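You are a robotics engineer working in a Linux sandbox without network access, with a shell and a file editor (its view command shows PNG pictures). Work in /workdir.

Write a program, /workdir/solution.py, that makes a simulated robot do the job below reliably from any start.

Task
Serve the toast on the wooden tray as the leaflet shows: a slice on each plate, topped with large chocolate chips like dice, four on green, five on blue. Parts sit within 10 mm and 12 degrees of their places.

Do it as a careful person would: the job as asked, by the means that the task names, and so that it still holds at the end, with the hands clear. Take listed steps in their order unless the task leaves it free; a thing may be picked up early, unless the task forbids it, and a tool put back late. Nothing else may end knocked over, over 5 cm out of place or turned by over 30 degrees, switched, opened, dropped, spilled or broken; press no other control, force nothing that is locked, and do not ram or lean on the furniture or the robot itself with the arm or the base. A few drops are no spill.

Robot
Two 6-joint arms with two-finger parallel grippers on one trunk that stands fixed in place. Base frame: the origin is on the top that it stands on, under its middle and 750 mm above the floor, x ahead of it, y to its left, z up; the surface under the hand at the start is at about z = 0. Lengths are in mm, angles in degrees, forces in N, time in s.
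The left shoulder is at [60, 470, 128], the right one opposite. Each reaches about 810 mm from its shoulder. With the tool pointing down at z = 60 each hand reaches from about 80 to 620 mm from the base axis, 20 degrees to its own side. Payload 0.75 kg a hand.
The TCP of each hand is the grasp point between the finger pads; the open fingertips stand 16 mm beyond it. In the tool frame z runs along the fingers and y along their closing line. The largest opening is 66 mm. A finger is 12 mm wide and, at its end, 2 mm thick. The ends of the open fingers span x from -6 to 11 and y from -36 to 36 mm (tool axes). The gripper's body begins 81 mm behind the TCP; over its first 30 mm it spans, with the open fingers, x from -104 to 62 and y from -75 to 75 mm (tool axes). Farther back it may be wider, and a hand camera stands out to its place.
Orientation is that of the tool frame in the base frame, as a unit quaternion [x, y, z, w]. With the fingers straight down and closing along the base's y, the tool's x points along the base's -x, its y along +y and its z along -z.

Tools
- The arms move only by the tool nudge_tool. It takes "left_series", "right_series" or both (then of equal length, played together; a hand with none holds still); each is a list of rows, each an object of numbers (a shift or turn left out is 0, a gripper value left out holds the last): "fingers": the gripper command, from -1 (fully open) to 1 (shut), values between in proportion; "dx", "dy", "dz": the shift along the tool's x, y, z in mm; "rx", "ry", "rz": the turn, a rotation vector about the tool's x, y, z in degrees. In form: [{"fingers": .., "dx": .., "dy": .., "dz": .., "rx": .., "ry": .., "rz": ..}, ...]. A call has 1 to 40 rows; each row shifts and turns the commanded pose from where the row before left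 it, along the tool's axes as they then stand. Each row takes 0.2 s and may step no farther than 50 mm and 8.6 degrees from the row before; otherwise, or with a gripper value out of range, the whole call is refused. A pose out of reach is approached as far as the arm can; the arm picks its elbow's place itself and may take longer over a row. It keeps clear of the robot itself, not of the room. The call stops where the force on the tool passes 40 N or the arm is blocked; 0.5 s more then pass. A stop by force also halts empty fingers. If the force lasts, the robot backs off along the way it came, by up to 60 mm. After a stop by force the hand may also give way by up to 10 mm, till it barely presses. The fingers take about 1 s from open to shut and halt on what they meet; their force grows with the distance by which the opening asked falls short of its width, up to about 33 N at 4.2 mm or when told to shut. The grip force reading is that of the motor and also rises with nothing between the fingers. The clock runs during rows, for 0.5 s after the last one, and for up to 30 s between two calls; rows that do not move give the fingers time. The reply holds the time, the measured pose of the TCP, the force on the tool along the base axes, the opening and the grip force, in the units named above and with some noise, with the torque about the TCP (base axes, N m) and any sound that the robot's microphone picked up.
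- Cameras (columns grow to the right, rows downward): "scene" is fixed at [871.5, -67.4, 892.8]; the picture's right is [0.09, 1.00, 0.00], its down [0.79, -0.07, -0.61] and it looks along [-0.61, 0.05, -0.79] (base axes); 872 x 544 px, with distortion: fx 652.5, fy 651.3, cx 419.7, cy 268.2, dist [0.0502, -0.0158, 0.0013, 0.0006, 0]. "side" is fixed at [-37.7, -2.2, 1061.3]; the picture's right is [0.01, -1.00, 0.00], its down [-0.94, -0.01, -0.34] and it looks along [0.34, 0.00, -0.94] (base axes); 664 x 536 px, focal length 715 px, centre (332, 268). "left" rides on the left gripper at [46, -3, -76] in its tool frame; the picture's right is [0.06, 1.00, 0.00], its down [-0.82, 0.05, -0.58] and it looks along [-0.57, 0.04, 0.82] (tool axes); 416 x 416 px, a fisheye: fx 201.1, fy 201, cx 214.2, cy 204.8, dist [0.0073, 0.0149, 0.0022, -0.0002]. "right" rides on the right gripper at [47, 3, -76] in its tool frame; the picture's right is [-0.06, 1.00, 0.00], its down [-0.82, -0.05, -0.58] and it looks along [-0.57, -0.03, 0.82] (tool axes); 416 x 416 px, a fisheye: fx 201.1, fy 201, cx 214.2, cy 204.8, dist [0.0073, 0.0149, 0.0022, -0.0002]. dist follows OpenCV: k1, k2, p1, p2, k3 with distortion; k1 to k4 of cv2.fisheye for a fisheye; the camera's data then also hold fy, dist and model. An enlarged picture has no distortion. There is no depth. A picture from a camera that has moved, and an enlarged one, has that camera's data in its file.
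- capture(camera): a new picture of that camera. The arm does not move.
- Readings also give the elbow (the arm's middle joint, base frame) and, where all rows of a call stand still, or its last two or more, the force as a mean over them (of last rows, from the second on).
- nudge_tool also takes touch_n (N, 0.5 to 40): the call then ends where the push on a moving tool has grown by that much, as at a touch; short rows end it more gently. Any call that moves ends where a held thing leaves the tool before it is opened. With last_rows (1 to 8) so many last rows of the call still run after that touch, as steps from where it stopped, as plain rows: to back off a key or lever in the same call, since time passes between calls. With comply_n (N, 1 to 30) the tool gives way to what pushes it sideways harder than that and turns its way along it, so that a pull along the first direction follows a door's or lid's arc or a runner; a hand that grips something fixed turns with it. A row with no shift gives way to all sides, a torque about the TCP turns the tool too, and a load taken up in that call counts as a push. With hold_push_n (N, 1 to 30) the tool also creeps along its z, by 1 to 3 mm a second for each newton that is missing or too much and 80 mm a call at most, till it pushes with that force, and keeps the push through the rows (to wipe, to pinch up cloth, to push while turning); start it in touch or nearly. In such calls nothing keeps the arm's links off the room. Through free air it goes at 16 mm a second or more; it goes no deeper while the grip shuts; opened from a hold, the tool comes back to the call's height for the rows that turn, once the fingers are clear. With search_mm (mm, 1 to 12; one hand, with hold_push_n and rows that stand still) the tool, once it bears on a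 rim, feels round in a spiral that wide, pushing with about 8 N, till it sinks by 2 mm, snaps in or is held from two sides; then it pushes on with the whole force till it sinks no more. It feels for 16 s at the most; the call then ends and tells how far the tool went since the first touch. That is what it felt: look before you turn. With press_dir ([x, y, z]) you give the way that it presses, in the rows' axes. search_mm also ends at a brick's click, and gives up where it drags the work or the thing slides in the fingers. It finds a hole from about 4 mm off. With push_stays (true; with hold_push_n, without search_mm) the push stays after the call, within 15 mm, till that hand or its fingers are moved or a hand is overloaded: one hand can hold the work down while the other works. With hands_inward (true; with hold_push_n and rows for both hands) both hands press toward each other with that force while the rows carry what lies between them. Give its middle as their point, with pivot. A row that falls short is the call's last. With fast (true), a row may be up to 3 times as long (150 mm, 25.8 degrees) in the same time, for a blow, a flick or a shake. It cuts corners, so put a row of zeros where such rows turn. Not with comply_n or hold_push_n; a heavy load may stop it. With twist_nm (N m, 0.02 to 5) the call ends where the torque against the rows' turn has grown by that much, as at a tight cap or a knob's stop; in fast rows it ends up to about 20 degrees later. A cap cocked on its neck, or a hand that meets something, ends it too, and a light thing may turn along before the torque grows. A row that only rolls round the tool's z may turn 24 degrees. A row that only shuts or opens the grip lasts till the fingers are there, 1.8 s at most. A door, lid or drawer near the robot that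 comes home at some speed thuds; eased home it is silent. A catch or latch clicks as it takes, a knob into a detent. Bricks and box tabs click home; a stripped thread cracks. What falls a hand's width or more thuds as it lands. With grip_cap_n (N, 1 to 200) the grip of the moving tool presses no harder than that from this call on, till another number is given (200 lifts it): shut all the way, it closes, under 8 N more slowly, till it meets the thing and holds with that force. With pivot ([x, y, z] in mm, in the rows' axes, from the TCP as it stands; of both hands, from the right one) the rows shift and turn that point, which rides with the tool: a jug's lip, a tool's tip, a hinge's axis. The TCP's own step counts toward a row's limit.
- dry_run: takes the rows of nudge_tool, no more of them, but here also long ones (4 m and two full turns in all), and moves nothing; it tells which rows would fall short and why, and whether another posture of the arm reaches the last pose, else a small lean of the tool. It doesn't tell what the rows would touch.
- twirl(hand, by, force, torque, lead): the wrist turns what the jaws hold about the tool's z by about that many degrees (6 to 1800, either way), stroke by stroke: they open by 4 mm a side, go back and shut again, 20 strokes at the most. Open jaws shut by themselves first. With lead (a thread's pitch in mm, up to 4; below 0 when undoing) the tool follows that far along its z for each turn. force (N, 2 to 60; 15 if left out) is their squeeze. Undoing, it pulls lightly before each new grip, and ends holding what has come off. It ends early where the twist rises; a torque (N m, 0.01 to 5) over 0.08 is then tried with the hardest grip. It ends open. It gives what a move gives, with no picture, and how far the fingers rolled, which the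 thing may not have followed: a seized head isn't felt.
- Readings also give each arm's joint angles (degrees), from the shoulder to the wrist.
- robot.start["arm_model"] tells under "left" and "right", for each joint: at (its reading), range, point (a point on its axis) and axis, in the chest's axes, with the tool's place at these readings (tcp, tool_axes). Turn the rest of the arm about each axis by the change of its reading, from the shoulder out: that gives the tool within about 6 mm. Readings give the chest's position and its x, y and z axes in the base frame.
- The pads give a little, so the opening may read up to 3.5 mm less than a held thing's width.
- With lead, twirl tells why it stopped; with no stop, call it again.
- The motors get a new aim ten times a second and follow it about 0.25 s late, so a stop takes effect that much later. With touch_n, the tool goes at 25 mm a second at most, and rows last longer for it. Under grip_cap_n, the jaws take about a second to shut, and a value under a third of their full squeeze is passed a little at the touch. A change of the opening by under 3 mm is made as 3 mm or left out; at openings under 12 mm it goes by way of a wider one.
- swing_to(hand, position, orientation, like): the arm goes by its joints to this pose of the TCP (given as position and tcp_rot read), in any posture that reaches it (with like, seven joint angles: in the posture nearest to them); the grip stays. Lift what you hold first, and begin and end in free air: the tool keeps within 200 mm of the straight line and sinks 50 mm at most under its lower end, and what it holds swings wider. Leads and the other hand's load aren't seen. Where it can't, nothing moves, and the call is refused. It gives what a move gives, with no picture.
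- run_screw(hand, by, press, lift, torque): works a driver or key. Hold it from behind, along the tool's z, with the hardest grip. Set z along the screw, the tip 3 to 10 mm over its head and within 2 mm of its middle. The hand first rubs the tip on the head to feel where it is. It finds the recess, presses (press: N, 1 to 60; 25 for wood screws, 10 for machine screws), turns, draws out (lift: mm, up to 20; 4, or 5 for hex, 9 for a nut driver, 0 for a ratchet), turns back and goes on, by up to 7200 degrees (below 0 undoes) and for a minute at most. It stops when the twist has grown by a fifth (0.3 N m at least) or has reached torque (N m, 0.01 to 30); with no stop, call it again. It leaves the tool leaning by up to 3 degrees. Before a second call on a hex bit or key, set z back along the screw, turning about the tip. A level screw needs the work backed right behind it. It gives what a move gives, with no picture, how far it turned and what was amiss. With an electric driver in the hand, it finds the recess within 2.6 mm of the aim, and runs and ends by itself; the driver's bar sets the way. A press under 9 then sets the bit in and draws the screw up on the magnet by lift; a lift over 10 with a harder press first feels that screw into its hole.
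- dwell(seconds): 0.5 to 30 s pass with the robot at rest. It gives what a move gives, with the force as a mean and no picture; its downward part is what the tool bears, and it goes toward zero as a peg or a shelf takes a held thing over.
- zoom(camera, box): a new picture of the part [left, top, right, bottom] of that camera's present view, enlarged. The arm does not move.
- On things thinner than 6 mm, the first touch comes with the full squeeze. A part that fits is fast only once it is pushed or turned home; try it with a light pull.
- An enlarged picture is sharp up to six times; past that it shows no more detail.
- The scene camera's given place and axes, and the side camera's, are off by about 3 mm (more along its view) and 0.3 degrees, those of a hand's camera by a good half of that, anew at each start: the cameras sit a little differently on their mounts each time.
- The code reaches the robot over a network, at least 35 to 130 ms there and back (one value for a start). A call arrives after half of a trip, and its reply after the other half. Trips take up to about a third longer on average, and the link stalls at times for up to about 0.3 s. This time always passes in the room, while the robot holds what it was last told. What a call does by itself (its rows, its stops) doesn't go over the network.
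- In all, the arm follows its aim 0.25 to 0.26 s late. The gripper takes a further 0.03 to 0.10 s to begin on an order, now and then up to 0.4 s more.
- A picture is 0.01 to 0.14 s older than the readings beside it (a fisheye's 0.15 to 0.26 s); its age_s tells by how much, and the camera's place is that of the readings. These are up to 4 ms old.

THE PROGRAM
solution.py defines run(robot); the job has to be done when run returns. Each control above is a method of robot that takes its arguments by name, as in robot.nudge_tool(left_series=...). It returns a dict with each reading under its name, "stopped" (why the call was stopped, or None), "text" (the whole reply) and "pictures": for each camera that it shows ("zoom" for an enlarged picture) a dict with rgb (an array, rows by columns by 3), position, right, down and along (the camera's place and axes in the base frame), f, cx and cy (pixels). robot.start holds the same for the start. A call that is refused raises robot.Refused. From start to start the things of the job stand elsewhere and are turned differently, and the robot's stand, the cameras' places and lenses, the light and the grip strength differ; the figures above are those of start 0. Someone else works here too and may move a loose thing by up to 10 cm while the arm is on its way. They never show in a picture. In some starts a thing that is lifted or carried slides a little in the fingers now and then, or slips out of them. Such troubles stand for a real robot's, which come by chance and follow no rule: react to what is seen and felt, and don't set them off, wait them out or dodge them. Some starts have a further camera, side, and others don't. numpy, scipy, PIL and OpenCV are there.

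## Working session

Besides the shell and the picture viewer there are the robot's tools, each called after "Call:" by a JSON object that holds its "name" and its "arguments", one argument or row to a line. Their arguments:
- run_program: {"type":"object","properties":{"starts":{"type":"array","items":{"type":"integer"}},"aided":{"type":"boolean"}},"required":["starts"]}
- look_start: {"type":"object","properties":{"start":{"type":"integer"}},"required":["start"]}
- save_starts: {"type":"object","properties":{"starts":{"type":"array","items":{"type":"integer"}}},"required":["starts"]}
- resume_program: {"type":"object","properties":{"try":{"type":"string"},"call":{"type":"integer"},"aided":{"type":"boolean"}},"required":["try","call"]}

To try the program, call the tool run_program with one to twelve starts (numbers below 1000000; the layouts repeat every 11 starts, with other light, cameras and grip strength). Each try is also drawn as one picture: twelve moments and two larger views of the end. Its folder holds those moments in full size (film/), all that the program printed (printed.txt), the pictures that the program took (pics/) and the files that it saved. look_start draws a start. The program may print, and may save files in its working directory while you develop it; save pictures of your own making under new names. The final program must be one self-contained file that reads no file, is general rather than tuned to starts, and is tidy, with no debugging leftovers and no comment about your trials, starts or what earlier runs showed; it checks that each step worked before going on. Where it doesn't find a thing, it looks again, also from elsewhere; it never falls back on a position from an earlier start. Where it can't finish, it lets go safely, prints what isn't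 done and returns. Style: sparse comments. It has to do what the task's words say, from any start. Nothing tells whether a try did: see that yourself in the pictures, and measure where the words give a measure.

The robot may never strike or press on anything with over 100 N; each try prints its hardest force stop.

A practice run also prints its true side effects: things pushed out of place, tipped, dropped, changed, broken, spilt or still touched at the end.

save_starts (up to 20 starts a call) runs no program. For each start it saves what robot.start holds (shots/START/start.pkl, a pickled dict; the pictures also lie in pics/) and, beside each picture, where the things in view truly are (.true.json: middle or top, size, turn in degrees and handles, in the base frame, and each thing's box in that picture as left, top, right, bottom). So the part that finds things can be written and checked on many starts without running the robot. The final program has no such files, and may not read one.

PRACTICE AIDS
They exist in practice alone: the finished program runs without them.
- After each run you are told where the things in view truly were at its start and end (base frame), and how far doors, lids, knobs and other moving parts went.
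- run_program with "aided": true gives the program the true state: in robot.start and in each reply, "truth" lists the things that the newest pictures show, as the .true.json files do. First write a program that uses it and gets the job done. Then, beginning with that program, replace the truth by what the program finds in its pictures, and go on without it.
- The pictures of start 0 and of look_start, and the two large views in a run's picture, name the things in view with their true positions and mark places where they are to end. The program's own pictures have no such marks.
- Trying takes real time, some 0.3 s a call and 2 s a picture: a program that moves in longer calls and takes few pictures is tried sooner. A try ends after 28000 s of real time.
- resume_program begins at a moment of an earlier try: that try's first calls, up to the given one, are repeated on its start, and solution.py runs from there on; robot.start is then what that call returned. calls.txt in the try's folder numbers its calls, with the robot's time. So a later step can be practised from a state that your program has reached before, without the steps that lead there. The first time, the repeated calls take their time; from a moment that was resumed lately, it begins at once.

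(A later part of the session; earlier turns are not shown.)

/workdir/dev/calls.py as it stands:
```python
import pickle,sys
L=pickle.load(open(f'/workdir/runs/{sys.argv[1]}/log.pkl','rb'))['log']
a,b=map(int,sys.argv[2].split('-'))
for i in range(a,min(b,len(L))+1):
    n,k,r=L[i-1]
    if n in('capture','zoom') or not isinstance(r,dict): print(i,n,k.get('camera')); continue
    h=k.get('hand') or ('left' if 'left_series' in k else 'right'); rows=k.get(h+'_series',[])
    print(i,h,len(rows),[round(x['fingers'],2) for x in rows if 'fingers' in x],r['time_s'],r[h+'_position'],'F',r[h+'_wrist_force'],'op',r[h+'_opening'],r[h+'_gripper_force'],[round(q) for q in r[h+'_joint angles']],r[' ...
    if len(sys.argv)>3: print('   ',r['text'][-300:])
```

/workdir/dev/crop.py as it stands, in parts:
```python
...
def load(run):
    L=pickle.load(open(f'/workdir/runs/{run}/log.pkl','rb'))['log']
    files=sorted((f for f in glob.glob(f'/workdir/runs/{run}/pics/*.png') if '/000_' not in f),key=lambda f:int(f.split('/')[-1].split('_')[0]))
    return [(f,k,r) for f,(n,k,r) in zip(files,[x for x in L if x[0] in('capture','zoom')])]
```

Call:
{"name": "run_program", "arguments": {
  "starts": [82,84,88,89,90,91,96,98],
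  "aided": true
}}

```text
start 82: the program ran to its end; ended at 434 s after 226 calls; force stops 0; side effects: none; picture: runs/060_start82/film.png
truly, at the start (base frame, mm): wooden tray middle [269.0, 9.0, 9.0], turned -15.0 degrees; green plate middle [179.0, 287.0, 10.0], turned -48.0 degrees; toast slice middle [413.0, 270.0, 67.0], turned -106.0 degrees; large chocolate chip middle [448.0, -435.0, 10.0], turned -90.0 degrees; large chocolate chip middle [481.0, -411.0, 10.0], turned -43.0 degrees; large chocolate chip middle [482.0, -370.0, 10.0], turned 4.0 degrees; large chocolate chip middle [451.0, -344.0, 10.0], turned 51.0 degrees; blue plate middle [166.0, -261.0, 10.0], turned 12.0 degrees; toast slice middle [463.0, 256.0, 67.0], turned -106.0 degrees; large chocolate chip middle [411.0, -351.0, 10.0], turned 98.0 degrees; large chocolate chip middle [392.0, -387.0, 10.0], turned 145.0 degrees; large chocolate chip middle [408.0, -424.0, 10.0], turned -168.0 degrees; large chocolate chip middle [452.0, -400.0, 10.0], turned -121.0 degrees; large chocolate chip middle [425.0, -379.0, 10.0], turned -74.0 degrees; wide yellow dish middle [439.0, -389.0, 16.0], turned -90.0 degrees; wooden toast stand middle [438.0, 263.0, 28.0], turned -106.0 degrees
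truly, at the end (base frame, mm): wooden tray middle [269.0, 9.0, 9.0], turned -15.0 degrees; green plate middle [191.0, 26.0, 15.0], turned -49.0 degrees; toast slice middle [193.0, 33.0, 23.0], turned 168.0 degrees; large chocolate chip middle [448.0, -435.0, 10.0], turned -90.0 degrees; large chocolate chip middle [481.0, -411.0, 10.0], turned -43.0 degrees; large chocolate chip middle [482.0, -370.0, 10.0], turned 4.0 degrees; large chocolate chip middle [451.0, -344.0, 10.0], turned 51.0 degrees; blue plate middle [346.0, -12.0, 15.0], turned -23.0 degrees; toast slice middle [346.0, -6.0, 23.0], turned -10.0 degrees; large chocolate chip middle [411.0, -351.0, 10.0], turned 98.0 degrees; large chocolate chip middle [392.0, -387.0, 10.0], turned 145.0 degrees; large chocolate chip middle [408.0, -424.0, 10.0], turned -168.0 degrees; large chocolate chip middle [452.0, -400.0, 10.0], turned -121.0 degrees; large chocolate chip middle [425.0, -379.0, 10.0], turned -74.0 degrees; wide yellow dish middle [439.0, -389.0, 16.0], turned -90.0 degrees; wooden toast stand middle [438.0, 263.0, 28.0], turned -106.0 degrees
lay green pl 2,-5 sl -0,7,0
lay blue pl -1,-0 sl -2,3,5
shift green -0,-12
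 push plate p60 off 2,9: dpl -1,-7 sl -0,7,0>-0,6,1 tray 0 F4
 push slice p64 off 2,1: dpl -0,1 sl -0,6,1>0,5,1 tray 0 F4
 push slice p68 off 1,1: dpl 2,-3 sl 0,5,1>0,5,3 tray 0 F4
shift green -0,-0
 push plate p72 off 2,-11: dpl -0,9 sl 0,5,3>0,5,3 tray 0 F5
The toast is served.
calls 226 pics 72 time 434.1

start 84: the program ran to its end; ended at 1008 s after 597 calls; force stops 0; side effects: dt toast1 broken; picture: runs/060_start84/film.png
truly, at the start (base frame, mm): wooden tray middle [286.0, 20.0, 9.0], turned 174.0 degrees; green plate middle [214.0, 306.0, 10.0], turned 174.0 degrees; toast slice middle [377.0, 262.0, 67.0], turned -84.0 degrees; large chocolate chip middle [458.0, -332.0, 10.0], turned -89.0 degrees; large chocolate chip middle [490.0, -307.0, 10.0], turned -42.0 degrees; large chocolate chip middle [491.0, -266.0, 10.0], turned 5.0 degrees; large chocolate chip middle [459.0, -240.0, 10.0], turned 52.0 degrees; blue plate middle [147.0, -254.0, 10.0], turned 90.0 degrees; toast slice middle [428.0, 268.0, 67.0], turned -84.0 degrees; large chocolate chip middle [419.0, -249.0, 10.0], turned 99.0 degrees; large chocolate chip middle [401.0, -286.0, 10.0], turned 146.0 degrees; large chocolate chip middle [418.0, -323.0, 10.0], turned -167.0 degrees; large chocolate chip middle [461.0, -296.0, 10.0], turned -120.0 degrees; large chocolate chip middle [434.0, -276.0, 10.0], turned -73.0 degrees; wide yellow dish middle [448.0, -286.0, 16.0], turned -89.0 degrees; wooden toast stand middle [403.0, 265.0, 28.0], turned -84.0 degrees
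truly, at the end (base frame, mm): wooden tray middle [286.0, 20.0, 9.0], turned 174.0 degrees; green plate middle [207.0, 29.0, 15.0], turned 168.0 degrees; toast slice middle [377.0, 262.0, 67.0], turned -84.0 degrees; large chocolate chip middle [458.0, -332.0, 10.0], turned -89.0 degrees; large chocolate chip middle [490.0, -307.0, 10.0], turned -42.0 degrees; large chocolate chip middle [491.0, -266.0, 10.0], turned 5.0 degrees; large chocolate chip middle [459.0, -240.0, 10.0], turned 52.0 degrees; blue plate middle [368.0, 13.0, 15.0], turned 60.0 degrees; toast slice middle [425.0, 281.0, 67.0], turned -83.0 degrees; large chocolate chip middle [419.0, -249.0, 10.0], turned 99.0 degrees; large chocolate chip middle [401.0, -286.0, 10.0], turned 146.0 degrees; large chocolate chip middle [418.0, -323.0, 10.0], turned -167.0 degrees; large chocolate chip middle [461.0, -296.0, 10.0], turned -120.0 degrees; large chocolate chip middle [434.0, -276.0, 10.0], turned -73.0 degrees; wooden toast stand middle [403.0, 265.0, 28.0], turned -84.0 degrees; wide yellow dish middle [448.0, -286.0, 16.0], turned -89.0 degrees
STOPPED 100 stopped in row 8 (left hand): the held thing left the tool; the commanded pose is now the measured one
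slice on the green plate: stopped in row 8 (left hand): the held thing left the tool; the commanded pose is now the measured one; looking again
slice on the green plate: the fingers missed the slice; looking again
slice on the green plate: the fingers missed the slice; looking again
slice on the green plate: the fingers missed the slice; looking again
slice on the green plate: the fingers missed the slice; looking again
slice on the green plate: the fingers missed the slice; looking again
slice on the green plate: the fingers missed the slice; looking again
slice on the green plate: the fingers missed the slice; looking again
slice on the green plate: the fingers missed the slice; looking again
slice on the green plate: the fingers missed the slice; looking again
Stopped: no success with: slice on the green plate
Not done: slice on the green plate, slice on the blue plate
calls 597 pics 92 time 1007.6

start 88: the program ran to its end; ended at 438 s after 221 calls; force stops 0; side effects: none; picture: runs/060_start88/film.png
truly, at the start (base frame, mm): wooden tray middle [255.0, 17.0, 9.0], turned 22.0 degrees; green plate middle [122.0, 290.0, 10.0], turned 72.0 degrees; toast slice middle [349.0, 329.0, 67.0], turned -109.0 degrees; large chocolate chip middle [478.0, -306.0, 10.0], turned -107.0 degrees; large chocolate chip middle [516.0, -292.0, 10.0], turned -60.0 degrees; large chocolate chip middle [529.0, -253.0, 10.0], turned -13.0 degrees; large chocolate chip middle [507.0, -219.0, 10.0], turned 34.0 degrees; blue plate middle [201.0, -276.0, 10.0], turned 52.0 degrees; toast slice middle [398.0, 312.0, 67.0], turned -109.0 degrees; large chocolate chip middle [466.0, -215.0, 10.0], turned 81.0 degrees; large chocolate chip middle [438.0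, -244.0, 10.0], turned 128.0 degrees; large chocolate chip middle [443.0, -285.0, 10.0], turned 175.0 degrees; large chocolate chip middle [492.0, -273.0, 10.0], turned -138.0 degrees; large chocolate chip middle [472.0, -246.0, 10.0], turned -91.0 degrees; wide yellow dish middle [482.0, -259.0, 16.0], turned -107.0 degrees; leaflet middle [569.0, 83.0, 133.0], turned -91.0 degrees
truly, at the end (base frame, mm): wooden tray middle [255.0, 17.0, 9.0], turned 22.0 degrees; green plate middle [331.0, 50.0, 15.0], turned 62.0 degrees; toast slice middle [179.0, -15.0, 23.0], turned -162.0 degrees; large chocolate chip middle [478.0, -306.0, 10.0], turned -107.0 degrees; large chocolate chip middle [516.0, -292.0, 10.0], turned -60.0 degrees; large chocolate chip middle [529.0, -253.0, 10.0], turned -13.0 degrees; large chocolate chip middle [507.0, -219.0, 10.0], turned 34.0 degrees; blue plate middle [178.0, -13.0, 15.0], turned 63.0 degrees; toast slice middle [335.0, 49.0, 23.0], turned 25.0 degrees; large chocolate chip middle [466.0, -215.0, 10.0], turned 81.0 degrees; large chocolate chip middle [438.0, -244.0, 10.0], turned 128.0 degrees; large chocolate chip middle [443.0, -285.0, 10.0], turned 175.0 degrees; large chocolate chip middle [492.0, -273.0, 10.0], turned -138.0 degrees; large chocolate chip middle [472.0, -246.0, 10.0], turned -91.0 degrees; wooden toast stand middle [373.0, 320.0, 28.0], turned -109.0 degrees; wide yellow dish middle [482.0, -259.0, 16.0], turned -107.0 degrees
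lay green pl 0,3 sl -7,0,5
 push slice p42 off -1,2: dpl 0,0 sl -7,0,5>-3,-0,3 tray 0 F5
lay blue pl 2,-1 sl 8,2,-8
 push slice p58 off -0,0: dpl 0,0 sl 8,2,-8>-0,-0,-4 tray 0 F5
shift green -3,-11
 push plate p62 off 3,13: dpl -4,-9 sl -3,-0,3>-2,-1,3 tray 0 F7
shift green -0,-0
 push plate p66 off -4,-7: dpl 1,4 sl -2,-1,3>-3,-0,3 tray 0 F4
The toast is served.
calls 221 pics 66 time 437.6

start 89: the program ran to its end; ended at 652 s after 334 calls; force stops 0; side effects: none; picture: runs/060_start89/film.png
truly, at the start (base frame, mm): wooden tray middle [281.0, 12.0, 9.0], turned 83.0 degrees; green plate middle [158.0, 305.0, 10.0], turned 86.0 degrees; toast slice middle [351.0, 328.0, 67.0], turned -94.0 degrees; large chocolate chip middle [567.0, -281.0, 10.0], turned -52.0 degrees; large chocolate chip middle [578.0, -242.0, 10.0], turned -5.0 degrees; large chocolate chip middle [553.0, -209.0, 10.0], turned 42.0 degrees; large chocolate chip middle [512.0, -208.0, 10.0], turned 89.0 degrees; blue plate middle [148.0, -307.0, 10.0], turned -19.0 degrees; toast slice middle [403.0, 325.0, 67.0], turned -94.0 degrees; large chocolate chip middle [486.0, -239.0, 10.0], turned 136.0 degrees; large chocolate chip middle [494.0, -279.0, 10.0], turned -177.0 degrees; large chocolate chip middle [530.0, -298.0, 10.0], turned -130.0 degrees; large chocolate chip middle [548.0, -251.0, 10.0], turned -83.0 degrees; large chocolate chip middle [514.0, -251.0, 10.0], turned -36.0 degrees; leaflet middle [569.0, 142.0, 133.0], turned -92.0 degrees; wide yellow dish middle [531.0, -251.0, 16.0], turned -52.0 degrees
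truly, at the end (base frame, mm): wooden tray middle [281.0, 12.0, 9.0], turned 83.0 degrees; green plate middle [291.0, 94.0, 15.0], turned -87.0 degrees; toast slice middle [277.0, -71.0, 23.0], turned -96.0 degrees; large chocolate chip middle [567.0, -281.0, 10.0], turned -52.0 degrees; large chocolate chip middle [578.0, -242.0, 10.0], turned -5.0 degrees; large chocolate chip middle [553.0, -209.0, 10.0], turned 42.0 degrees; large chocolate chip middle [512.0, -208.0, 10.0], turned 89.0 degrees; blue plate middle [269.0, -69.0, 15.0], turned -48.0 degrees; toast slice middle [297.0, 94.0, 23.0], turned -96.0 degrees; large chocolate chip middle [486.0, -239.0, 10.0], turned 136.0 degrees; large chocolate chip middle [494.0, -279.0, 10.0], turned -177.0 degrees; large chocolate chip middle [530.0, -298.0, 10.0], turned -130.0 degrees; large chocolate chip middle [548.0, -251.0, 10.0], turned -83.0 degrees; large chocolate chip middle [514.0, -251.0, 10.0], turned -36.0 degrees; wooden toast stand middle [377.0, 326.0, 28.0], turned -93.0 degrees; wide yellow dish middle [531.0, -251.0, 16.0], turned -52.0 degrees
lay green pl -2,-0 sl -1,3,1
slice on the blue plate: the left arm has not got where it was sent; looking again
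lay blue pl -2,2 sl -1,5,11
 push slice p72 off -0,1: dpl 0,0 sl -1,5,11>-1,5,11 tray 0 F4
 push slice p76 off -0,1: dpl -3,-0 sl -1,5,11>0,5,4 tray 0 F6
shift blue 6,-8
 push plate p80 off -10,8: dpl 10,-4 sl 0,5,4>0,5,4 tray 0 F6
 push plate p84 off -1,5: dpl 0,-1 sl 0,5,4>0,5,4 tray 0 F6
 push slice p88 off -0,4: dpl -1,-1 sl 0,5,4>0,5,3 tray 0 F6
 push slice p92 off -0,4: dpl 0,-2 sl 0,5,3>-0,6,3 tray 0 F6
 push slice p96 off -0,3: dpl 0,-1 sl -0,6,3>0,5,2 tray 0 F5
shift blue 0,-0
 push plate p100 off 5,-5: dpl -4,6 sl 0,5,2>1,5,1 tray 0 F4
The toast is served.
calls 334 pics 100 time 652.4

start 90: the program ran to its end; ended at 566 s after 290 calls; force stops 0; side effects: none; picture: runs/060_start90/film.png
truly, at the start (base frame, mm): wooden tray middle [287.0, 28.0, 9.0], turned 177.0 degrees; green plate middle [172.0, 271.0, 10.0], turned -28.0 degrees; toast slice middle [374.0, 240.0, 67.0], turned -90.0 degrees; large chocolate chip middle [486.0, -421.0, 10.0], turned -115.0 degrees; large chocolate chip middle [526.0, -413.0, 10.0], turned -68.0 degrees; large chocolate chip middle [544.0, -376.0, 10.0], turned -21.0 degrees; large chocolate chip middle [527.0, -339.0, 10.0], turned 26.0 degrees; blue plate middle [150.0, -197.0, 10.0], turned 11.0 degrees; toast slice middle [426.0, 239.0, 67.0], turned -90.0 degrees; large chocolate chip middle [487.0, -329.0, 10.0], turned 73.0 degrees; large chocolate chip middle [455.0, -354.0, 10.0], turned 120.0 degrees; large chocolate chip middle [454.0, -395.0, 10.0], turned 167.0 degrees; large chocolate chip middle [504.0, -390.0, 10.0], turned -146.0 degrees; large chocolate chip middle [489.0, -360.0, 10.0], turned -99.0 degrees; wooden toast stand middle [400.0, 239.0, 28.0], turned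 -90.0 degrees; wide yellow dish middle [497.0, -375.0, 16.0], turned -115.0 degrees
truly, at the end (base frame, mm): wooden tray middle [287.0, 28.0, 9.0], turned 177.0 degrees; green plate middle [206.0, 32.0, 15.0], turned -52.0 degrees; toast slice middle [207.0, 36.0, 23.0], turned 176.0 degrees; large chocolate chip middle [486.0, -421.0, 10.0], turned -115.0 degrees; large chocolate chip middle [526.0, -413.0, 10.0], turned -68.0 degrees; large chocolate chip middle [544.0, -376.0, 10.0], turned -21.0 degrees; large chocolate chip middle [527.0, -339.0, 10.0], turned 26.0 degrees; blue plate middle [368.0, 20.0, 15.0], turned -11.0 degrees; toast slice middle [368.0, 28.0, 23.0], turned -3.0 degrees; large chocolate chip middle [487.0, -329.0, 10.0], turned 73.0 degrees; large chocolate chip middle [455.0, -354.0, 10.0], turned 120.0 degrees; large chocolate chip middle [454.0, -395.0, 10.0], turned 167.0 degrees; large chocolate chip middle [504.0, -390.0, 10.0], turned -146.0 degrees; large chocolate chip middle [489.0, -360.0, 10.0], turned -99.0 degrees; wide yellow dish middle [497.0, -375.0, 16.0], turned -115.0 degrees; wooden toast stand middle [400.0, 239.0, 28.0], turned -90.0 degrees
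lay green pl 4,-2 sl 1,0,-2
lay blue pl 1,0 sl 1,5,-1
 push slice p55 off 1,2: dpl 1,-3 sl 1,5,-1>1,5,1 tray 0 F6
shift green -2,-12
 push plate p59 off 6,9: dpl -3,-6 sl 1,0,-2>1,1,-1 tray 0 F4
 push plate p63 off 4,2: dpl -1,-0 sl 1,1,-1>2,0,-1 tray 0 F3
 push slice p67 off 3,-3: dpl -1,-5 sl 1,5,1>1,5,-1 tray 0 F5
 push slice p71 off 3,-6: dpl 0,-2 sl 1,5,-1>1,5,-1 tray 0 F6
 push plate p75 off 2,-9: dpl -1,6 sl 1,5,-1>-0,5,0 tray 0 F6
 push plate p79 off 1,-4: dpl 0,0 sl -0,5,0>-0,5,0 tray 0 F6
shift green -0,-0
 push plate p83 off 1,-9: dpl -0,8 sl 2,0,-1>1,1,-1 tray 0 F5
The toast is served.
calls 290 pics 83 time 565.9

start 91: the program ran to its end; ended at 397 s after 205 calls; force stops 0; side effects: none; picture: runs/060_start91/film.png
truly, at the start (base frame, mm): wooden tray middle [260.0, -45.0, 9.0], turned 4.0 degrees; green plate middle [208.0, 301.0, 10.0], turned -27.0 degrees; toast slice middle [404.0, 253.0, 67.0], turned -122.0 degrees; large chocolate chip middle [477.0, -319.0, 10.0], turned -102.0 degrees; large chocolate chip middle [514.0, -302.0, 10.0], turned -55.0 degrees; large chocolate chip middle [524.0, -262.0, 10.0], turned -8.0 degrees; large chocolate chip middle [499.0, -229.0, 10.0], turned 39.0 degrees; blue plate middle [278.0, -294.0, 10.0], turned -94.0 degrees; toast slice middle [448.0, 225.0, 67.0], turned -122.0 degrees; large chocolate chip middle [459.0, -229.0, 10.0], turned 86.0 degrees; large chocolate chip middle [432.0, -260.0, 10.0], turned 133.0 degrees; large chocolate chip middle [441.0, -300.0, 10.0], turned 180.0 degrees; large chocolate chip middle [488.0, -284.0, 10.0], turned -133.0 degrees; large chocolate chip middle [467.0, -258.0, 10.0], turned -86.0 degrees; wooden toast stand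 middle [426.0, 239.0, 28.0], turned -122.0 degrees; wide yellow dish middle [478.0, -271.0, 16.0], turned -102.0 degrees
truly, at the end (base frame, mm): wooden tray middle [260.0, -45.0, 9.0], turned 4.0 degrees; green plate middle [177.0, -49.0, 15.0], turned -23.0 degrees; toast slice middle [177.0, -44.0, 23.0], turned -175.0 degrees; large chocolate chip middle [477.0, -319.0, 10.0], turned -102.0 degrees; large chocolate chip middle [514.0, -302.0, 10.0], turned -55.0 degrees; large chocolate chip middle [524.0, -262.0, 10.0], turned -8.0 degrees; large chocolate chip middle [499.0, -229.0, 10.0], turned 39.0 degrees; blue plate middle [340.0, -41.0, 15.0], turned -71.0 degrees; toast slice middle [337.0, -40.0, 23.0], turned -171.0 degrees; large chocolate chip middle [459.0, -229.0, 10.0], turned 86.0 degrees; large chocolate chip middle [432.0, -260.0, 10.0], turned 133.0 degrees; large chocolate chip middle [441.0, -300.0, 10.0], turned 180.0 degrees; large chocolate chip middle [488.0, -284.0, 10.0], turned -133.0 degrees; large chocolate chip middle [467.0, -258.0, 10.0], turned -86.0 degrees; wide yellow dish middle [478.0, -271.0, 16.0], turned -102.0 degrees; wooden toast stand middle [425.0, 239.0, 28.0], turned -122.0 degrees
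lay green pl -0,-2 sl 0,2,-1
lay blue pl -1,-2 sl -3,-1,5
shift green -4,9
 push plate p56 off 5,-11: dpl -2,9 sl 0,2,-1>0,2,1 tray 0 F4
 push plate p60 off 3,-2: dpl 0,0 sl 0,2,1>0,2,1 tray 0 F3
shift green -0,0
 push plate p64 off -2,7: dpl 1,-5 sl 0,2,1>0,2,1 tray 0 F5
The toast is served.
calls 205 pics 64 time 396.6

start 96: the program ran to its end; ended at 68 s after 42 calls; force stops 0; side effects: none; picture: runs/060_start96/film.png
truly, at the start (base frame, mm): wooden tray middle [245.0, 0.0, 9.0], turned -90.0 degrees; green plate middle [18.0, 178.0, 10.0], turned -17.0 degrees; toast slice middle [334.0, 283.0, 67.0], turned -94.0 degrees; large chocolate chip middle [378.0, -335.0, 10.0], turned -81.0 degrees; large chocolate chip middle [407.0, -305.0, 10.0], turned -34.0 degrees; large chocolate chip middle [402.0, -265.0, 10.0], turned 13.0 degrees; large chocolate chip middle [367.0, -244.0, 10.0], turned 60.0 degrees; blue plate middle [123.0, -274.0, 10.0], turned 179.0 degrees; toast slice middle [386.0, 280.0, 67.0], turned -94.0 degrees; large chocolate chip middle [329.0, -257.0, 10.0], turned 107.0 degrees; large chocolate chip middle [316.0, -296.0, 10.0], turned 154.0 degrees; large chocolate chip middle [338.0, -330.0, 10.0], turned -159.0 degrees; large chocolate chip middle [377.0, -299.0, 10.0], turned -112.0 degrees; large chocolate chip middle [347.0, -282.0, 10.0], turned -65.0 degrees; wooden toast stand middle [360.0, 281.0, 28.0], turned -94.0 degrees; wide yellow dish middle [362.0, -290.0, 16.0], turned -81.0 degrees
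truly, at the end (base frame, mm): wooden tray middle [245.0, 0.0, 9.0], turned -90.0 degrees; green plate middle [18.0, 178.0, 10.0], turned -17.0 degrees; toast slice middle [334.0, 283.0, 67.0], turned -94.0 degrees; large chocolate chip middle [378.0, -335.0, 10.0], turned -81.0 degrees; large chocolate chip middle [407.0, -305.0, 10.0], turned -34.0 degrees; large chocolate chip middle [402.0, -265.0, 10.0], turned 13.0 degrees; large chocolate chip middle [367.0, -244.0, 10.0], turned 60.0 degrees; blue plate middle [123.0, -274.0, 10.0], turned 179.0 degrees; toast slice middle [386.0, 280.0, 67.0], turned -94.0 degrees; large chocolate chip middle [329.0, -257.0, 10.0], turned 107.0 degrees; large chocolate chip middle [316.0, -296.0, 10.0], turned 154.0 degrees; large chocolate chip middle [338.0, -330.0, 10.0], turned -159.0 degrees; large chocolate chip middle [377.0, -299.0, 10.0], turned -112.0 degrees; large chocolate chip middle [347.0, -282.0, 10.0], turned -65.0 degrees; wide yellow dish middle [362.0, -290.0, 16.0], turned -81.0 degrees; wooden toast stand middle [360.0, 281.0, 28.0], turned -94.0 degrees
Stopped: not found: blue plate
Not done: green plate on the tray, blue plate on the tray, slice on the green plate, slice on the blue plate
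calls 42 pics 22 time 67.8

start 98: the program ran to its end; ended at 473 s after 236 calls; force stops 0; side effects: none; picture: runs/060_start98/film.png
truly, at the start (base frame, mm): wooden tray middle [266.0, -14.0, 9.0], turned 21.0 degrees; green plate middle [173.0, 266.0, 10.0], turned -68.0 degrees; toast slice middle [408.0, 273.0, 67.0], turned -107.0 degrees; large chocolate chip middle [487.0, -388.0, 10.0], turned -119.0 degrees; large chocolate chip middle [527.0, -382.0, 10.0], turned -72.0 degrees; large chocolate chip middle [548.0, -347.0, 10.0], turned -25.0 degrees; large chocolate chip middle [534.0, -309.0, 10.0], turned 22.0 degrees; blue plate middle [243.0, -429.0, 10.0], turned -146.0 degrees; toast slice middle [458.0, 258.0, 67.0], turned -107.0 degrees; large chocolate chip middle [495.0, -296.0, 10.0], turned 69.0 degrees; large chocolate chip middle [461.0, -319.0, 10.0], turned 116.0 degrees; large chocolate chip middle [457.0, -360.0, 10.0], turned 163.0 degrees; large chocolate chip middle [507.0, -359.0, 10.0], turned -150.0 degrees; large chocolate chip middle [494.0, -328.0, 10.0], turned -103.0 degrees; wide yellow dish middle [501.0, -343.0, 16.0], turned -119.0 degrees; leaflet middle [628.0, 9.0, 133.0], turned -91.0 degrees
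truly, at the end (base frame, mm): wooden tray middle [266.0, -14.0, 9.0], turned 21.0 degrees; green plate middle [345.0, 17.0, 15.0], turned -89.0 degrees; toast slice middle [346.0, 15.0, 23.0], turned 25.0 degrees; large chocolate chip middle [487.0, -388.0, 10.0], turned -119.0 degrees; large chocolate chip middle [527.0, -382.0, 10.0], turned -72.0 degrees; large chocolate chip middle [548.0, -347.0, 10.0], turned -25.0 degrees; large chocolate chip middle [534.0, -309.0, 10.0], turned 22.0 degrees; blue plate middle [190.0, -43.0, 15.0], turned 86.0 degrees; toast slice middle [188.0, -47.0, 23.0], turned -159.0 degrees; large chocolate chip middle [495.0, -296.0, 10.0], turned 69.0 degrees; large chocolate chip middle [461.0, -319.0, 10.0], turned 116.0 degrees; large chocolate chip middle [457.0, -360.0, 10.0], turned 163.0 degrees; large chocolate chip middle [507.0, -359.0, 10.0], turned -150.0 degrees; large chocolate chip middle [494.0, -328.0, 10.0], turned -103.0 degrees; wooden toast stand middle [433.0, 266.0, 28.0], turned -107.0 degrees; wide yellow dish middle [501.0, -343.0, 16.0], turned -119.0 degrees
lay green pl -1,2 sl -7,-0,6
 push slice p42 off -1,2: dpl 0,0 sl -7,-0,6>-0,-0,4 tray 0 F6
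lay blue pl 0,-0 sl 6,-1,1
 push slice p58 off -1,-0: dpl 0,0 sl 6,-1,1>3,0,0 tray 0 F3
shift green -5,-8
 push plate p62 off 5,10: dpl -6,-8 sl -0,-0,4>-0,-0,5 tray 0 F5
shift green -0,-0
 push plate p66 off -7,-7: dpl 3,4 sl -0,-0,5>-0,-0,3 tray 0 F5
 push plate p70 off -4,-2: dpl 0,1 sl -0,-0,3>-0,-0,4 tray 0 F4
The toast is served.
calls 236 pics 70 time 472.8
```

```bash
cd /workdir; python3 dev/calls.py 060_start84 88-150 | cut -c1-170; cat dev/story.py | head -30
```

```text
88 left 2 [0.09] 171.3 [427.4, 300.6, 181.5] F [-2.0, 0.2, 0.4] op 29.9 0.0 [17, 5, 0, 94, 16, 76, 112] 
89 capture left
90 left 5 [] 173.3 [427.6, 292.6, 151.9] F [0.6, 0.0, 2.0] op 29.9 0.1 [18, 7, 0, 98, 17, 70, 112] 
91 left 2 [] 174.2 [427.3, 290.7, 145.8] F [0.5, 0.0, 1.3] op 29.9 0.0 [18, 7, 0, 98, 17, 70, 112] 
92 capture left
93 left 4 [] 176.0 [427.5, 284.8, 120.6] F [0.2, 0.2, 1.4] op 29.9 0.0 [19, 9, 0, 101, 17, 65, 111] 
94 left 2 [] 177.0 [426.5, 282.1, 113.1] F [-0.9, 0.4, 0.7] op 29.9 0.1 [20, 10, 0, 101, 18, 64, 111] 
95 left 2 [] 178.0 [426.9, 282.7, 114.4] F [5.1, -0.9, -0.6] op 29.9 0.1 [19, 10, 0, 102, 18, 64, 111] 
96 left 2 [0.66] 179.9 [426.9, 282.7, 114.5] F [3.8, -1.2, 1.0] op 11.6 1.5 [19, 10, 0, 102, 18, 64, 111] 
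97 left 1 [] 180.7 [426.9, 282.7, 114.5] F [1.3, -0.1, -0.3] op 11.6 1.7 [19, 10, 0, 102, 18, 64, 111] 
98 left 1 [] 181.5 [426.9, 282.7, 114.5] F [1.3, -0.4, -0.5] op 11.6 1.5 [19, 10, 0, 102, 18, 64, 111] 
99 left 1 [] 182.2 [426.9, 282.7, 114.5] F [2.0, -0.8, -0.2] op 11.6 1.5 [19, 10, 0, 102, 18, 64, 111] 
100 left 11 [] 184.3 [426.6, 283.6, 163.9] F [0.4, -0.3, -2.8] op 10.1 1.3 [19, 7, 0, 95, 16, 73, 114] stopped in row 8 (left hand): the held thing left the tool; the com
101 left 1 [] 185.1 [426.5, 283.3, 164.2] F [0.2, 0.1, 0.5] op 11.6 0.1 [19, 7, 0, 95, 17, 73, 114] 
102 left 1 [] 185.9 [426.5, 283.3, 164.2] F [0.6, 0.4, -0.8] op 11.6 0.1 [19, 7, 0, 95, 17, 73, 114] 
103 left 1 [] 186.7 [426.5, 283.3, 164.2] F [-0.2, -0.4, -0.3] op 11.6 0.0 [19, 7, 0, 95, 17, 73, 114] 
104 left 2 [0.22] 187.8 [426.5, 283.3, 164.2] F [-0.4, 0.1, -0.2] op 25.5 0.1 [19, 7, 0, 95, 17, 73, 113] 
105 left 6 [] 189.6 [425.4, 290.5, 190.9] F [0.0, -0.7, -1.7] op 25.5 0.0 [18, 6, 0, 91, 16, 79, 114] 
106 right 1 [] 190.4 [299.1, -441.6, 298.8] F [0.7, 0.3, -0.1] op 66.1 0.1 [5, -20, 0, 97, 2, 105, -65] 
107 right 1 [] 191.1 [299.1, -441.6, 298.8] F [0.1, 0.0, 0.2] op 66.1 0.1 [5, -20, 0, 97, 2, 105, -65] 
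108 right 1 [] 191.9 [299.1, -441.6, 298.8] F [1.1, -0.2, -0.2] op 66.1 0.0 [5, -20, 0, 97, 2, 105, -65] 
109 left 0 [] 192.7 [425.1, 291.1, 192.7] F [0.9, -1.3, -2.6] op 25.5 0.1 [18, 6, 0, 91, 16, 79, 114] 
110 left 36 [-1.0] 200.5 [237.0, 252.6, 329.7] F [0.0, 0.4, -2.1] op 65.5 0.0 [49, -12, 0, 83, 3, 109, -20] 
111 right 20 [-1.0] 205.1 [242.2, -255.8, 329.1] F [-1.9, -1.9, -2.5] op 66.1 0.2 [49, -11, 0, 82, 1, 110, -21] 
112 capture scene
113 capture side
114 capture left
115 capture right
116 right 18 [-1.0] 212.1 [203.8, -208.5, 324.8] F [1.8, 2.2, 2.1] op 66.1 0.0 [77, -24, 0, 100, -24, 84, 50] 
117 left 18 [-1.0] 216.3 [197.5, 203.6, 323.5] F [0.8, -1.6, 1.1] op 65.5 0.0 [78, -23, 0, 99, -23, 85, 52] 
118 capture scene
119 capture side
120 capture left
121 capture right
122 right 37 [-1.0] 226.7 [299.3, -441.1, 297.6] F [-1.1, -0.3, -1.9] op 66.1 0.0 [6, -20, 0, 97, 1, 105, -64] 
123 left 34 [-1.0] 234.1 [298.9, 436.4, 298.4] F [-2.2, 0.2, -1.2] op 65.5 0.0 [6, -20, 0, 97, 2, 104, -62] 
124 left 37 [0.09] 243.8 [420.6, 319.1, 174.9] F [1.6, 0.1, 2.0] op 28.4 0.1 [13, 3, 0, 99, 19, 74, 106] 
125 left 2 [1.0] 245.2 [420.8, 319.4, 174.6] F [-0.1, -0.8, 1.0] op 0.0 22.4 [13, 3, 0, 99, 19, 74, 106] 
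126 left 2 [0.09] 246.6 [420.9, 319.7, 174.4] F [-0.2, -0.1, 1.3] op 29.9 0.0 [13, 3, 0, 99, 19, 74, 106] 
127 capture left
128 left 5 [] 249.3 [423.3, 308.6, 146.2] F [0.8, 0.1, 1.6] op 29.9 0.0 [15, 5, 0, 102, 20, 68, 107] 
129 left 2 [] 250.3 [422.8, 307.1, 140.8] F [1.5, -0.6, 0.8] op 29.9 0.0 [15, 5, 0, 102, 20, 67, 107] 
130 capture left
131 left 4 [] 252.8 [422.6, 299.6, 117.1] F [0.2, -0.3, 2.0] op 29.9 0.1 [16, 7, 0, 105, 21, 63, 106] 
132 left 2 [] 253.7 [423.0, 296.4, 110.2] F [0.9, 0.7, 0.8] op 29.9 0.0 [17, 8, 0, 105, 21, 62, 106] 
133 left 2 [] 254.7 [423.1, 296.3, 109.2] F [2.9, -0.2, -0.2] op 29.9 0.1 [17, 8, 0, 106, 21, 62, 106] 
134 left 2 [] 255.7 [424.2, 298.2, 112.0] F [0.0, -0.6, -1.6] op 29.9 0.0 [16, 8, 0, 106, 21, 62, 106] 
135 left 2 [] 256.6 [423.5, 296.7, 112.0] F [-2.8, 0.5, -0.7] op 29.9 0.1 [17, 8, 0, 105, 20, 62, 107] 
136 left 2 [] 257.6 [424.1, 296.7, 109.9] F [0.5, -1.0, 0.6] op 29.9 0.1 [17, 8, 0, 106, 21, 61, 106] 
137 left 2 [0.66] 259.6 [424.6, 296.5, 109.6] F [-0.2, 0.1, 1.2] op 11.0 0.1 [17, 8, 0, 106, 21, 61, 106] 
138 left 1 [] 260.3 [424.6, 296.5, 109.6] F [0.6, -0.4, 2.0] op 11.0 0.1 [17, 8, 0, 106, 21, 61, 106] 
139 left 1 [] 261.1 [424.6, 296.5, 109.6] F [0.3, -0.7, 0.5] op 11.0 0.1 [17, 8, 0, 106, 21, 61, 106] 
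140 left 1 [] 261.9 [424.6, 296.5, 109.6] F [0.2, -0.2, 1.2] op 11.0 0.1 [17, 8, 0, 106, 21, 61, 106] 
141 left 2 [0.09] 263.1 [424.6, 296.9, 109.5] F [0.2, 0.0, 0.2] op 29.9 0.1 [17, 8, 0, 106, 21, 61, 106] 
142 left 2 [0.67] 265.1 [424.6, 297.2, 109.1] F [0.3, -0.7, 0.3] op 11.0 0.1 [16, 8, 0, 106, 21, 61, 106] 
143 left 1 [] 265.8 [424.6, 297.2, 109.1] F [0.6, 0.8, 1.1] op 11.0 0.0 [16, 8, 0, 106, 21, 61, 106] 
144 left 1 [] 266.6 [424.6, 297.2, 109.1] F [-0.6, 0.0, 1.2] op 11.0 0.1 [16, 8, 0, 106, 21, 61, 106] 
145 left 1 [] 267.4 [424.6, 297.2, 109.1] F [0.1, 0.8, 0.8] op 11.0 0.0 [16, 8, 0, 106, 21, 61, 106] 
146 left 2 [0.09] 268.7 [424.5, 296.7, 109.3] F [-0.1, -0.1, 1.0] op 29.9 0.1 [16, 8, 0, 106, 21, 61, 106] 
147 left 2 [0.69] 270.7 [424.8, 297.4, 109.1] F [-0.1, -0.7, 0.3] op 11.0 0.1 [16, 8, 0, 106, 21, 61, 106] 
148 left 1 [] 271.5 [424.8, 297.4, 109.1] F [-0.7, 0.2, 0.7] op 11.0 0.0 [16, 8, 0, 106, 21, 61, 106] 
149 left 1 [] 272.2 [424.8, 297.4, 109.1] F [-0.4, -0.2, -0.4] op 11.0 0.0 [16, 8, 0, 106, 21, 61, 106] 
150 left 1 [] 273.0 [424.8, 297.4, 109.1] F [0.1, 0.5, -0.5] op 11.0 0.0 [16, 8, 0, 106, 21, 61, 106] 
exec(open('/workdir/dev/snaps.py').read())
run,a,b=sys.argv[1],*map(int,sys.argv[2].split('-')); show=list(map(int,sys.argv[3].split(','))) if sys.argv[3:] else []
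ims=[]
for j,v,d in snaps(run,lambda d:a<=d['n']<=b):
    out=[]
    for th,key in [(j.tray,'tray')]+[(p,n) for n,p in j.plates.items()]+[(t,'slice') for t in j.served.values()]:
        c=apply(th.at(),(0,2.7*(key=='slice'),0)); t=true_near(d,key,c)
        if t: out.append(f"{key} {np.array(t['centre']).round()}"+(f" y{t['yaw']:.0f} t{t['tilt']}" if key=='slice' else '')+f" e{(c-t['centre'])[:2].round()}")
    print(d['n'],d['call'],d['cam'],[s for s in d['stack'] if s not in('look','confirm','see','attempt','work','serve','run')][-1],' | '.join(out))
    if d['n'] in show: im=overlay(j,v); cv2.putText(im,str(d['n']),(4,16),0,.55,(255,255,0),2); ims.append(cv2.resize(im,(int(im.shape[1]*416/im.shape[0]),416)))
if ims: cv2.imwrite('/workdir/pics/m.png',np.hstack(ims)[...,::-1])
```

```bash
cd /workdir && python3 dev/calls.py 060_start84 150-330 | grep -E "\[0\.[67]" | awk '{print $1,$4,$6,$7,$8,$10,$11,$12,$14,$15}' | tr '\n' '|' | cut -c1-1500; echo; python3 dev/story.py 060_start84 26-46 28,37,38 | cut -c1-200; python3 - <<'E'
import pickle
L=pickle.load(open('/workdir/runs/060_start84/log.pkl','rb'))['log']
last=None
for i,(n,k,r) in enumerate(L):
    if isinstance(r,dict) and r.get('truth'):
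        s=[(t['centre'],t.get('size'),t['yaw'],t['tilt']) for t in r['truth'] if 'slice' in t['name'] and t['centre'][0]>400]
        if s and s!=last: print(i,s); last=s
print(L[100][2]['text'][:600])
E
```

```text
152 [0.72] [424.8, 297.5, 109.0] [-1.7, 0.0, -0.1] 9.0 0.0|156 [0.09] [424.7, 297.0, 109.2] [0.7, -0.4, 0.7] 29.9 0.0|157 [0.75] [424.9, 297.4, 109.1] [1.0, -0.4, 0.3] 8.1 0.0|158 [] [424.9, 297.4, 109.1] [0.7, -0.6, 0.3] 8.1 0.2|159 [] [424.9, 297.4, 109.1] [0.7, 0.6, 0.6] 8.1 0.1|162 [] [424.8, 296.8, 109.3] [0.7, -0.3, 0.7] 29.9 0.1|163 [] [424.8, 296.8, 109.3] [0.6, -1.4, 0.1] 29.9 0.0|186 [] [423.8, 299.0, 115.2] [0.6, -0.5, 0.5] 29.9 0.0|188 [] [423.9, 296.9, 109.8] [0.7, -0.8, 0.1] 29.9 0.0|189 [0.66] [424.3, 296.3, 110.1] [1.1, -0.5, 0.2] 11.0 0.1|194 [0.67] [423.7, 296.2, 109.3] [-0.9, -1.0, -0.3] 11.0 0.2|199 [0.69] [424.1, 297.4, 108.9] [0.9, -0.3, -0.2] 11.0 0.0|204 [0.72] [424.0, 296.8, 109.1] [1.7, -0.7, 0.3] 8.1 0.1|209 [0.75] [423.9, 297.4, 108.8] [-0.5, 0.0, 0.0] 9.0 0.0|212 [] [423.6, 297.3, 108.8] [0.7, -0.2, 0.0] 9.0 0.1|239 [] [423.8, 297.1, 111.0] [0.7, -0.2, 2.3] 29.9 0.1|240 [0.66] [423.0, 295.2, 108.7] [0.2, 0.0, 0.6] 11.0 0.0|241 [] [423.0, 295.2, 108.7] [0.7, -0.4, 0.2] 11.0 0.1|245 [0.67] [423.3, 295.9, 108.4] [0.4, 0.4, 1.2] 11.0 0.1|250 [0.69] [422.8, 296.2, 108.3] [-1.0, 0.0, 0.4] 13.0 0.0|255 [0.72] [423.5, 295.8, 108.2] [0.3, -0.3, 0.6] 8.7 0.1|260 [0.75] [423.2, 295.6, 108.5] [-0.1, 1.0, -0.2] 8.7 0.1|282 [0.09] [419.5, 318.9, 175.1] [0.6, 0.4, 1.8] 29.9 0.0|295 [0.66] [424.6, 295.6, 110.8] [0.7, -1.1, -0.6] 11.0 0.1|300 [0.67] [424.8, 295.6, 110.8] [1.9, -1.1, -1.1] 11.0 0.1|305 [0.69] [424.8, 295.6, 110.8] [1.4, 0.1, -0.6] 8.1 0.1|310 [0.72

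26 70 right bring_plate tray [286.  20.   9.] e[1. 3.] | green [207.  29.  15.] e[1. 3.] | blue [375.   2.  44.] e[3. 0.]
27 80 right seat_plate tray [286.  20.   9.] e[1. 3.] | green [207.  29.  15.] e[1. 2.] | blue [368.  13.  15.] e[-1.  1.]
28 84 right seat_plate tray [286.  20.   9.] e[1. 3.] | green [207.  29.  15.] e[1. 2.] | blue [368.  13.  15.] e[1. 2.]
29 89 left pick_slice tray [286.  20.   9.] e[0. 3.] | green [207.  29.  15.] e[1. 3.] | blue [368.  13.  15.] e[0. 3.]
30 92 left pick_slice tray [286.  20.   9.] e[1. 3.] | green [207.  29.  15.] e[1. 3.] | blue [368.  13.  15.] e[0. 3.]
31 112 scene tour tray [286.  20.   9.] e[1. 3.] | green [207.  29.  15.] e[1. 3.] | blue [368.  13.  15.] e[0. 3.] | slice [426. 282.  67.] y-84 t90 e[  4. -10.]
32 113 side tour tray [286.  20.   9.] e[1. 3.] | green [207.  29.  15.] e[1. 3.] | blue [368.  13.  15.] e[1. 3.] | slice [426. 282.  67.] y-84 t90 e[  4. -10.]
33 114 left tour tray [286.  20.   9.] e[1. 3.] | green [207.  29.  15.] e[1. 3.] | blue [368.  13.  15.] e[1. 3.] | slice [426. 282.  67.] y-84 t90 e[  4. -10.]
34 115 right tour tray [286.  20.   9.] e[1. 3.] | green [207.  29.  15.] e[1. 3.] | blue [368.  13.  15.] e[1. 3.] | slice [426. 282.  67.] y-84 t90 e[  4. -10.]
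35 118 scene tour tray [286.  20.   9.] e[1. 3.] | green [207.  29.  15.] e[1. 3.] | blue [368.  13.  15.] e[1. 3.] | slice [426. 282.  67.] y-84 t90 e[  4. -10.]
36 119 side tour tray [286.  20.   9.] e[1. 3.] | green [207.  29.  15.] e[1. 3.] | blue [368.  13.  15.] e[1. 3.] | slice [426. 282.  67.] y-84 t90 e[  4. -10.]
37 120 left tour tray [286.  20.   9.] e[1. 3.] | green [207.  29.  15.] e[1. 3.] | blue [368.  13.  15.] e[1. 3.] | slice [426. 282.  67.] y-84 t90 e[  4. -10.]
38 121 right tour tray [286.  20.   9.] e[1. 3.] | green [207.  29.  15.] e[1. 3.] | blue [368.  13.  15.] e[1. 3.] | slice [426. 282.  67.] y-84 t90 e[  4. -10.]
39 127 left pick_slice tray [286.  20.   9.] e[1. 3.] | green [207.  29.  15.] e[1. 3.] | blue [368.  13.  15.] e[1. 3.] | slice [426. 282.  67.] y-84 t90 e[2. 1.]
40 130 left pick_slice tray [286.  20.   9.] e[1. 3.] | green [207.  29.  15.] e[1. 3.] | blue [368.  13.  15.] e[1. 3.] | slice [426. 282.  67.] y-84 t90 e[2. 1.]
41 173 scene tour tray [286.  20.   9.] e[1. 3.] | green [207.  29.  15.] e[1. 3.] | blue [368.  13.  15.] e[1. 3.] | slice [427. 282.  67.] y-83 t90 e[1. 1.]
42 174 side tour tray [286.  20.   9.] e[1. 3.] | green [207.  29.  15.] e[1. 3.] | blue [368.  13.  15.] e[1. 3.] | slice [427. 282.  67.] y-83 t90 e[1. 1.]
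43 175 left tour tray [286.  20.   9.] e[1. 3.] | green [207.  29.  15.] e[1. 3.] | blue [368.  13.  15.] e[1. 3.] | slice [427. 282.  67.] y-83 t90 e[1. 1.]
44 176 right tour tray [286.  20.   9.] e[1. 3.] | green [207.  29.  15.] e[1. 3.] | blue [368.  13.  15.] e[1. 3.] | slice [427. 282.  67.] y-83 t90 e[1. 1.]
45 182 left pick_slice tray [286.  20.   9.] e[1. 3.] | green [207.  29.  15.] e[1. 3.] | blue [368.  13.  15.] e[2. 3.] | slice [427. 282.  67.] y-83 t90 e[1. 2.]
46 185 left pick_slice tray [286.  20.   9.] e[1. 3.] | green [207.  29.  15.] e[1. 3.] | blue [368.  13.  15.] e[2. 3.] | slice [427. 282.  67.] y-83 t90 e[1. 2.]
0 [([428.0, 268.0, 67.0], [86.0, 110.0, 12.0], -84.0, 90)]
95 [([428.0, 268.0, 67.0], [86.0, 110.0, 12.0], -83.0, 90)]
99 [([427.0, 275.0, 72.0], [86.0, 110.0, 12.0], -83.0, 90)]
100 [([426.0, 282.0, 67.0], [86.0, 110.0, 12.0], -84.0, 90)]
151 [([427.0, 282.0, 67.0], [86.0, 110.0, 12.0], -83.0, 90)]
155 [([426.0, 282.0, 67.0], [86.0, 110.0, 12.0], -83.0, 91)]
156 [([427.0, 282.0, 67.0], [86.0, 110.0, 12.0], -83.0, 90)]
160 [([428.0, 282.0, 67.0], [86.0, 110.0, 12.0], -83.0, 89)]
161 [([427.0, 282.0, 67.0], [86.0, 110.0, 12.0], -83.0, 90)]
203 [([426.0, 282.0, 67.0], [86.0, 110.0, 12.0], -83.0, 91)]
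207 [([428.0, 282.0, 67.0], [86.0, 110.0, 12.0], -83.0, 89)]
208 [([426.0, 282.0, 67.0], [86.0, 110.0, 12.0], -83.0, 91)]
209 [([426.0, 282.0, 67.0], [86.0, 110.0, 12.0], -83.0, 90)]
248 [([427.0, 282.0, 67.0], [86.0, 110.0, 12.0], -83.0, 90)]
250 [([426.0, 282.0, 67.0], [86.0, 110.0, 12.0], -83.0, 91)]
254 [([425.0, 282.0, 67.0], [86.0, 110.0, 12.0], -83.0, 90)]
259 [([425.0, 281.0, 67.0], [86.0, 110.0, 12.0], -83.0, 90)]
309 [([426.0, 281.0, 67.0], [86.0, 110.0, 12.0], -83.0, 90)]
314 [([426.0, 281.0, 67.0], [86.0, 110.0, 12.0], -83.0, 91)]
315 [([427.0, 282.0, 67.0], [86.0, 110.0, 12.0], -83.0, 90)]
345 [([426.0, 282.0, 67.0], [86.0, 110.0, 12.0], -83.0, 90)]
349 [([427.0, 282.0, 67.0], [86.0, 110.0, 12.0], -83.0, 90)]
350 [([426.0, 282.0, 67.0], [86.0, 110.0, 12.0], -83.0, 90)]
354 [([427.0, 282.0, 67.0], [86.0, 110.0, 12.0], -83.0, 90)]
355 [([426.0, 281.0, 67.0], [86.0, 110.0, 12.0], -83.0, 91)]
356 [([426.0, 282.0, 67.0], [86.0, 110.0, 12.0], -83.0, 91)]
359 [([426.0, 281.0, 67.0], [86.0, 110.0, 12.0], -83.0, 91)]
360 [([425.0, 281.0, 67.0], [86.0, 110.0, 12.0], -83.0, 91)]
364 [([427.0, 282.0, 67.0], [86.0, 110.0, 12.0], -83.0, 89)]
365 [([425.0, 281.0, 67.0], [86.0, 110.0, 12.0], -84.0, 91)]
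369 [([426.0, 282.0, 67.0], [86.0, 110.0, 12.0], -84.0, 90)]
401 [([426.0, 282.0, 67.0], [86.0, 110.0, 12.0], -83.0, 90)]
405 [([427.0, 282.0, 67.0], [86.0, 110.0, 12.0], -83.0, 89)]
406 [([426.0, 282.0, 67.0], [86.0, 110.0, 12.0], -83.0, 90)]
410 [([427.0, 282.0, 67.0], [86.0, 110.0, 12.0], -83.0, 89)]
411 [([424.0, 281.0, 67.0], [86.0, 110.0, 12.0], -83.0, 90)]
518 [([425.0, 281.0, 67.0], [86.0, 110.0, 12.0], -83.0, 90)]
564 [([424.0, 281.0, 67.0], [86.0, 110.0, 12.0], -83.0, 91)]
565 [([425.0, 281.0, 67.0], [86.0, 110.0, 12.0], -83.0, 90)]
573 [([425.0, 281.0, 67.0], [86.0, 110.0, 12.0], -83.0, 91)]
574 [([425.0, 281.0, 67.0], [86.0, 110.0, 12.0], -83.0, 90)]
time_s: 185.1
left_position: [426.5, 283.3, 164.2]
left_tcp_rot: [0.749, -0.646, 0.094, 0.111]
left_wrist_force: [0.2, 0.1, 0.5]
left_mean force: [-0.29, -0.2, -0.68]
left_ft_torque: [0.03, 0.0, -0.02]
left_opening: 11.6
left_gripper_force: 0.1
left_joint angles: [19.4, 7.0, 0.0, 95.1, 16.6, 73.1, 113.5]
left_elbow: [149.9, 437.9, 418.0]
right_position: [299.1, -441.6, 298.8]
right_tcp_rot: [-0.579, 0.815, 0.02, -0.005]
right_wrist_force: [1.1, 0.0, -0.2]
right_mean force: [1.38, -0.08, 0.73]
right_ft_torque: [0.02, -0.01, -0.03]
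right_opening: 66.1
right_gripper_force: 0.0
right_joint angles:
```

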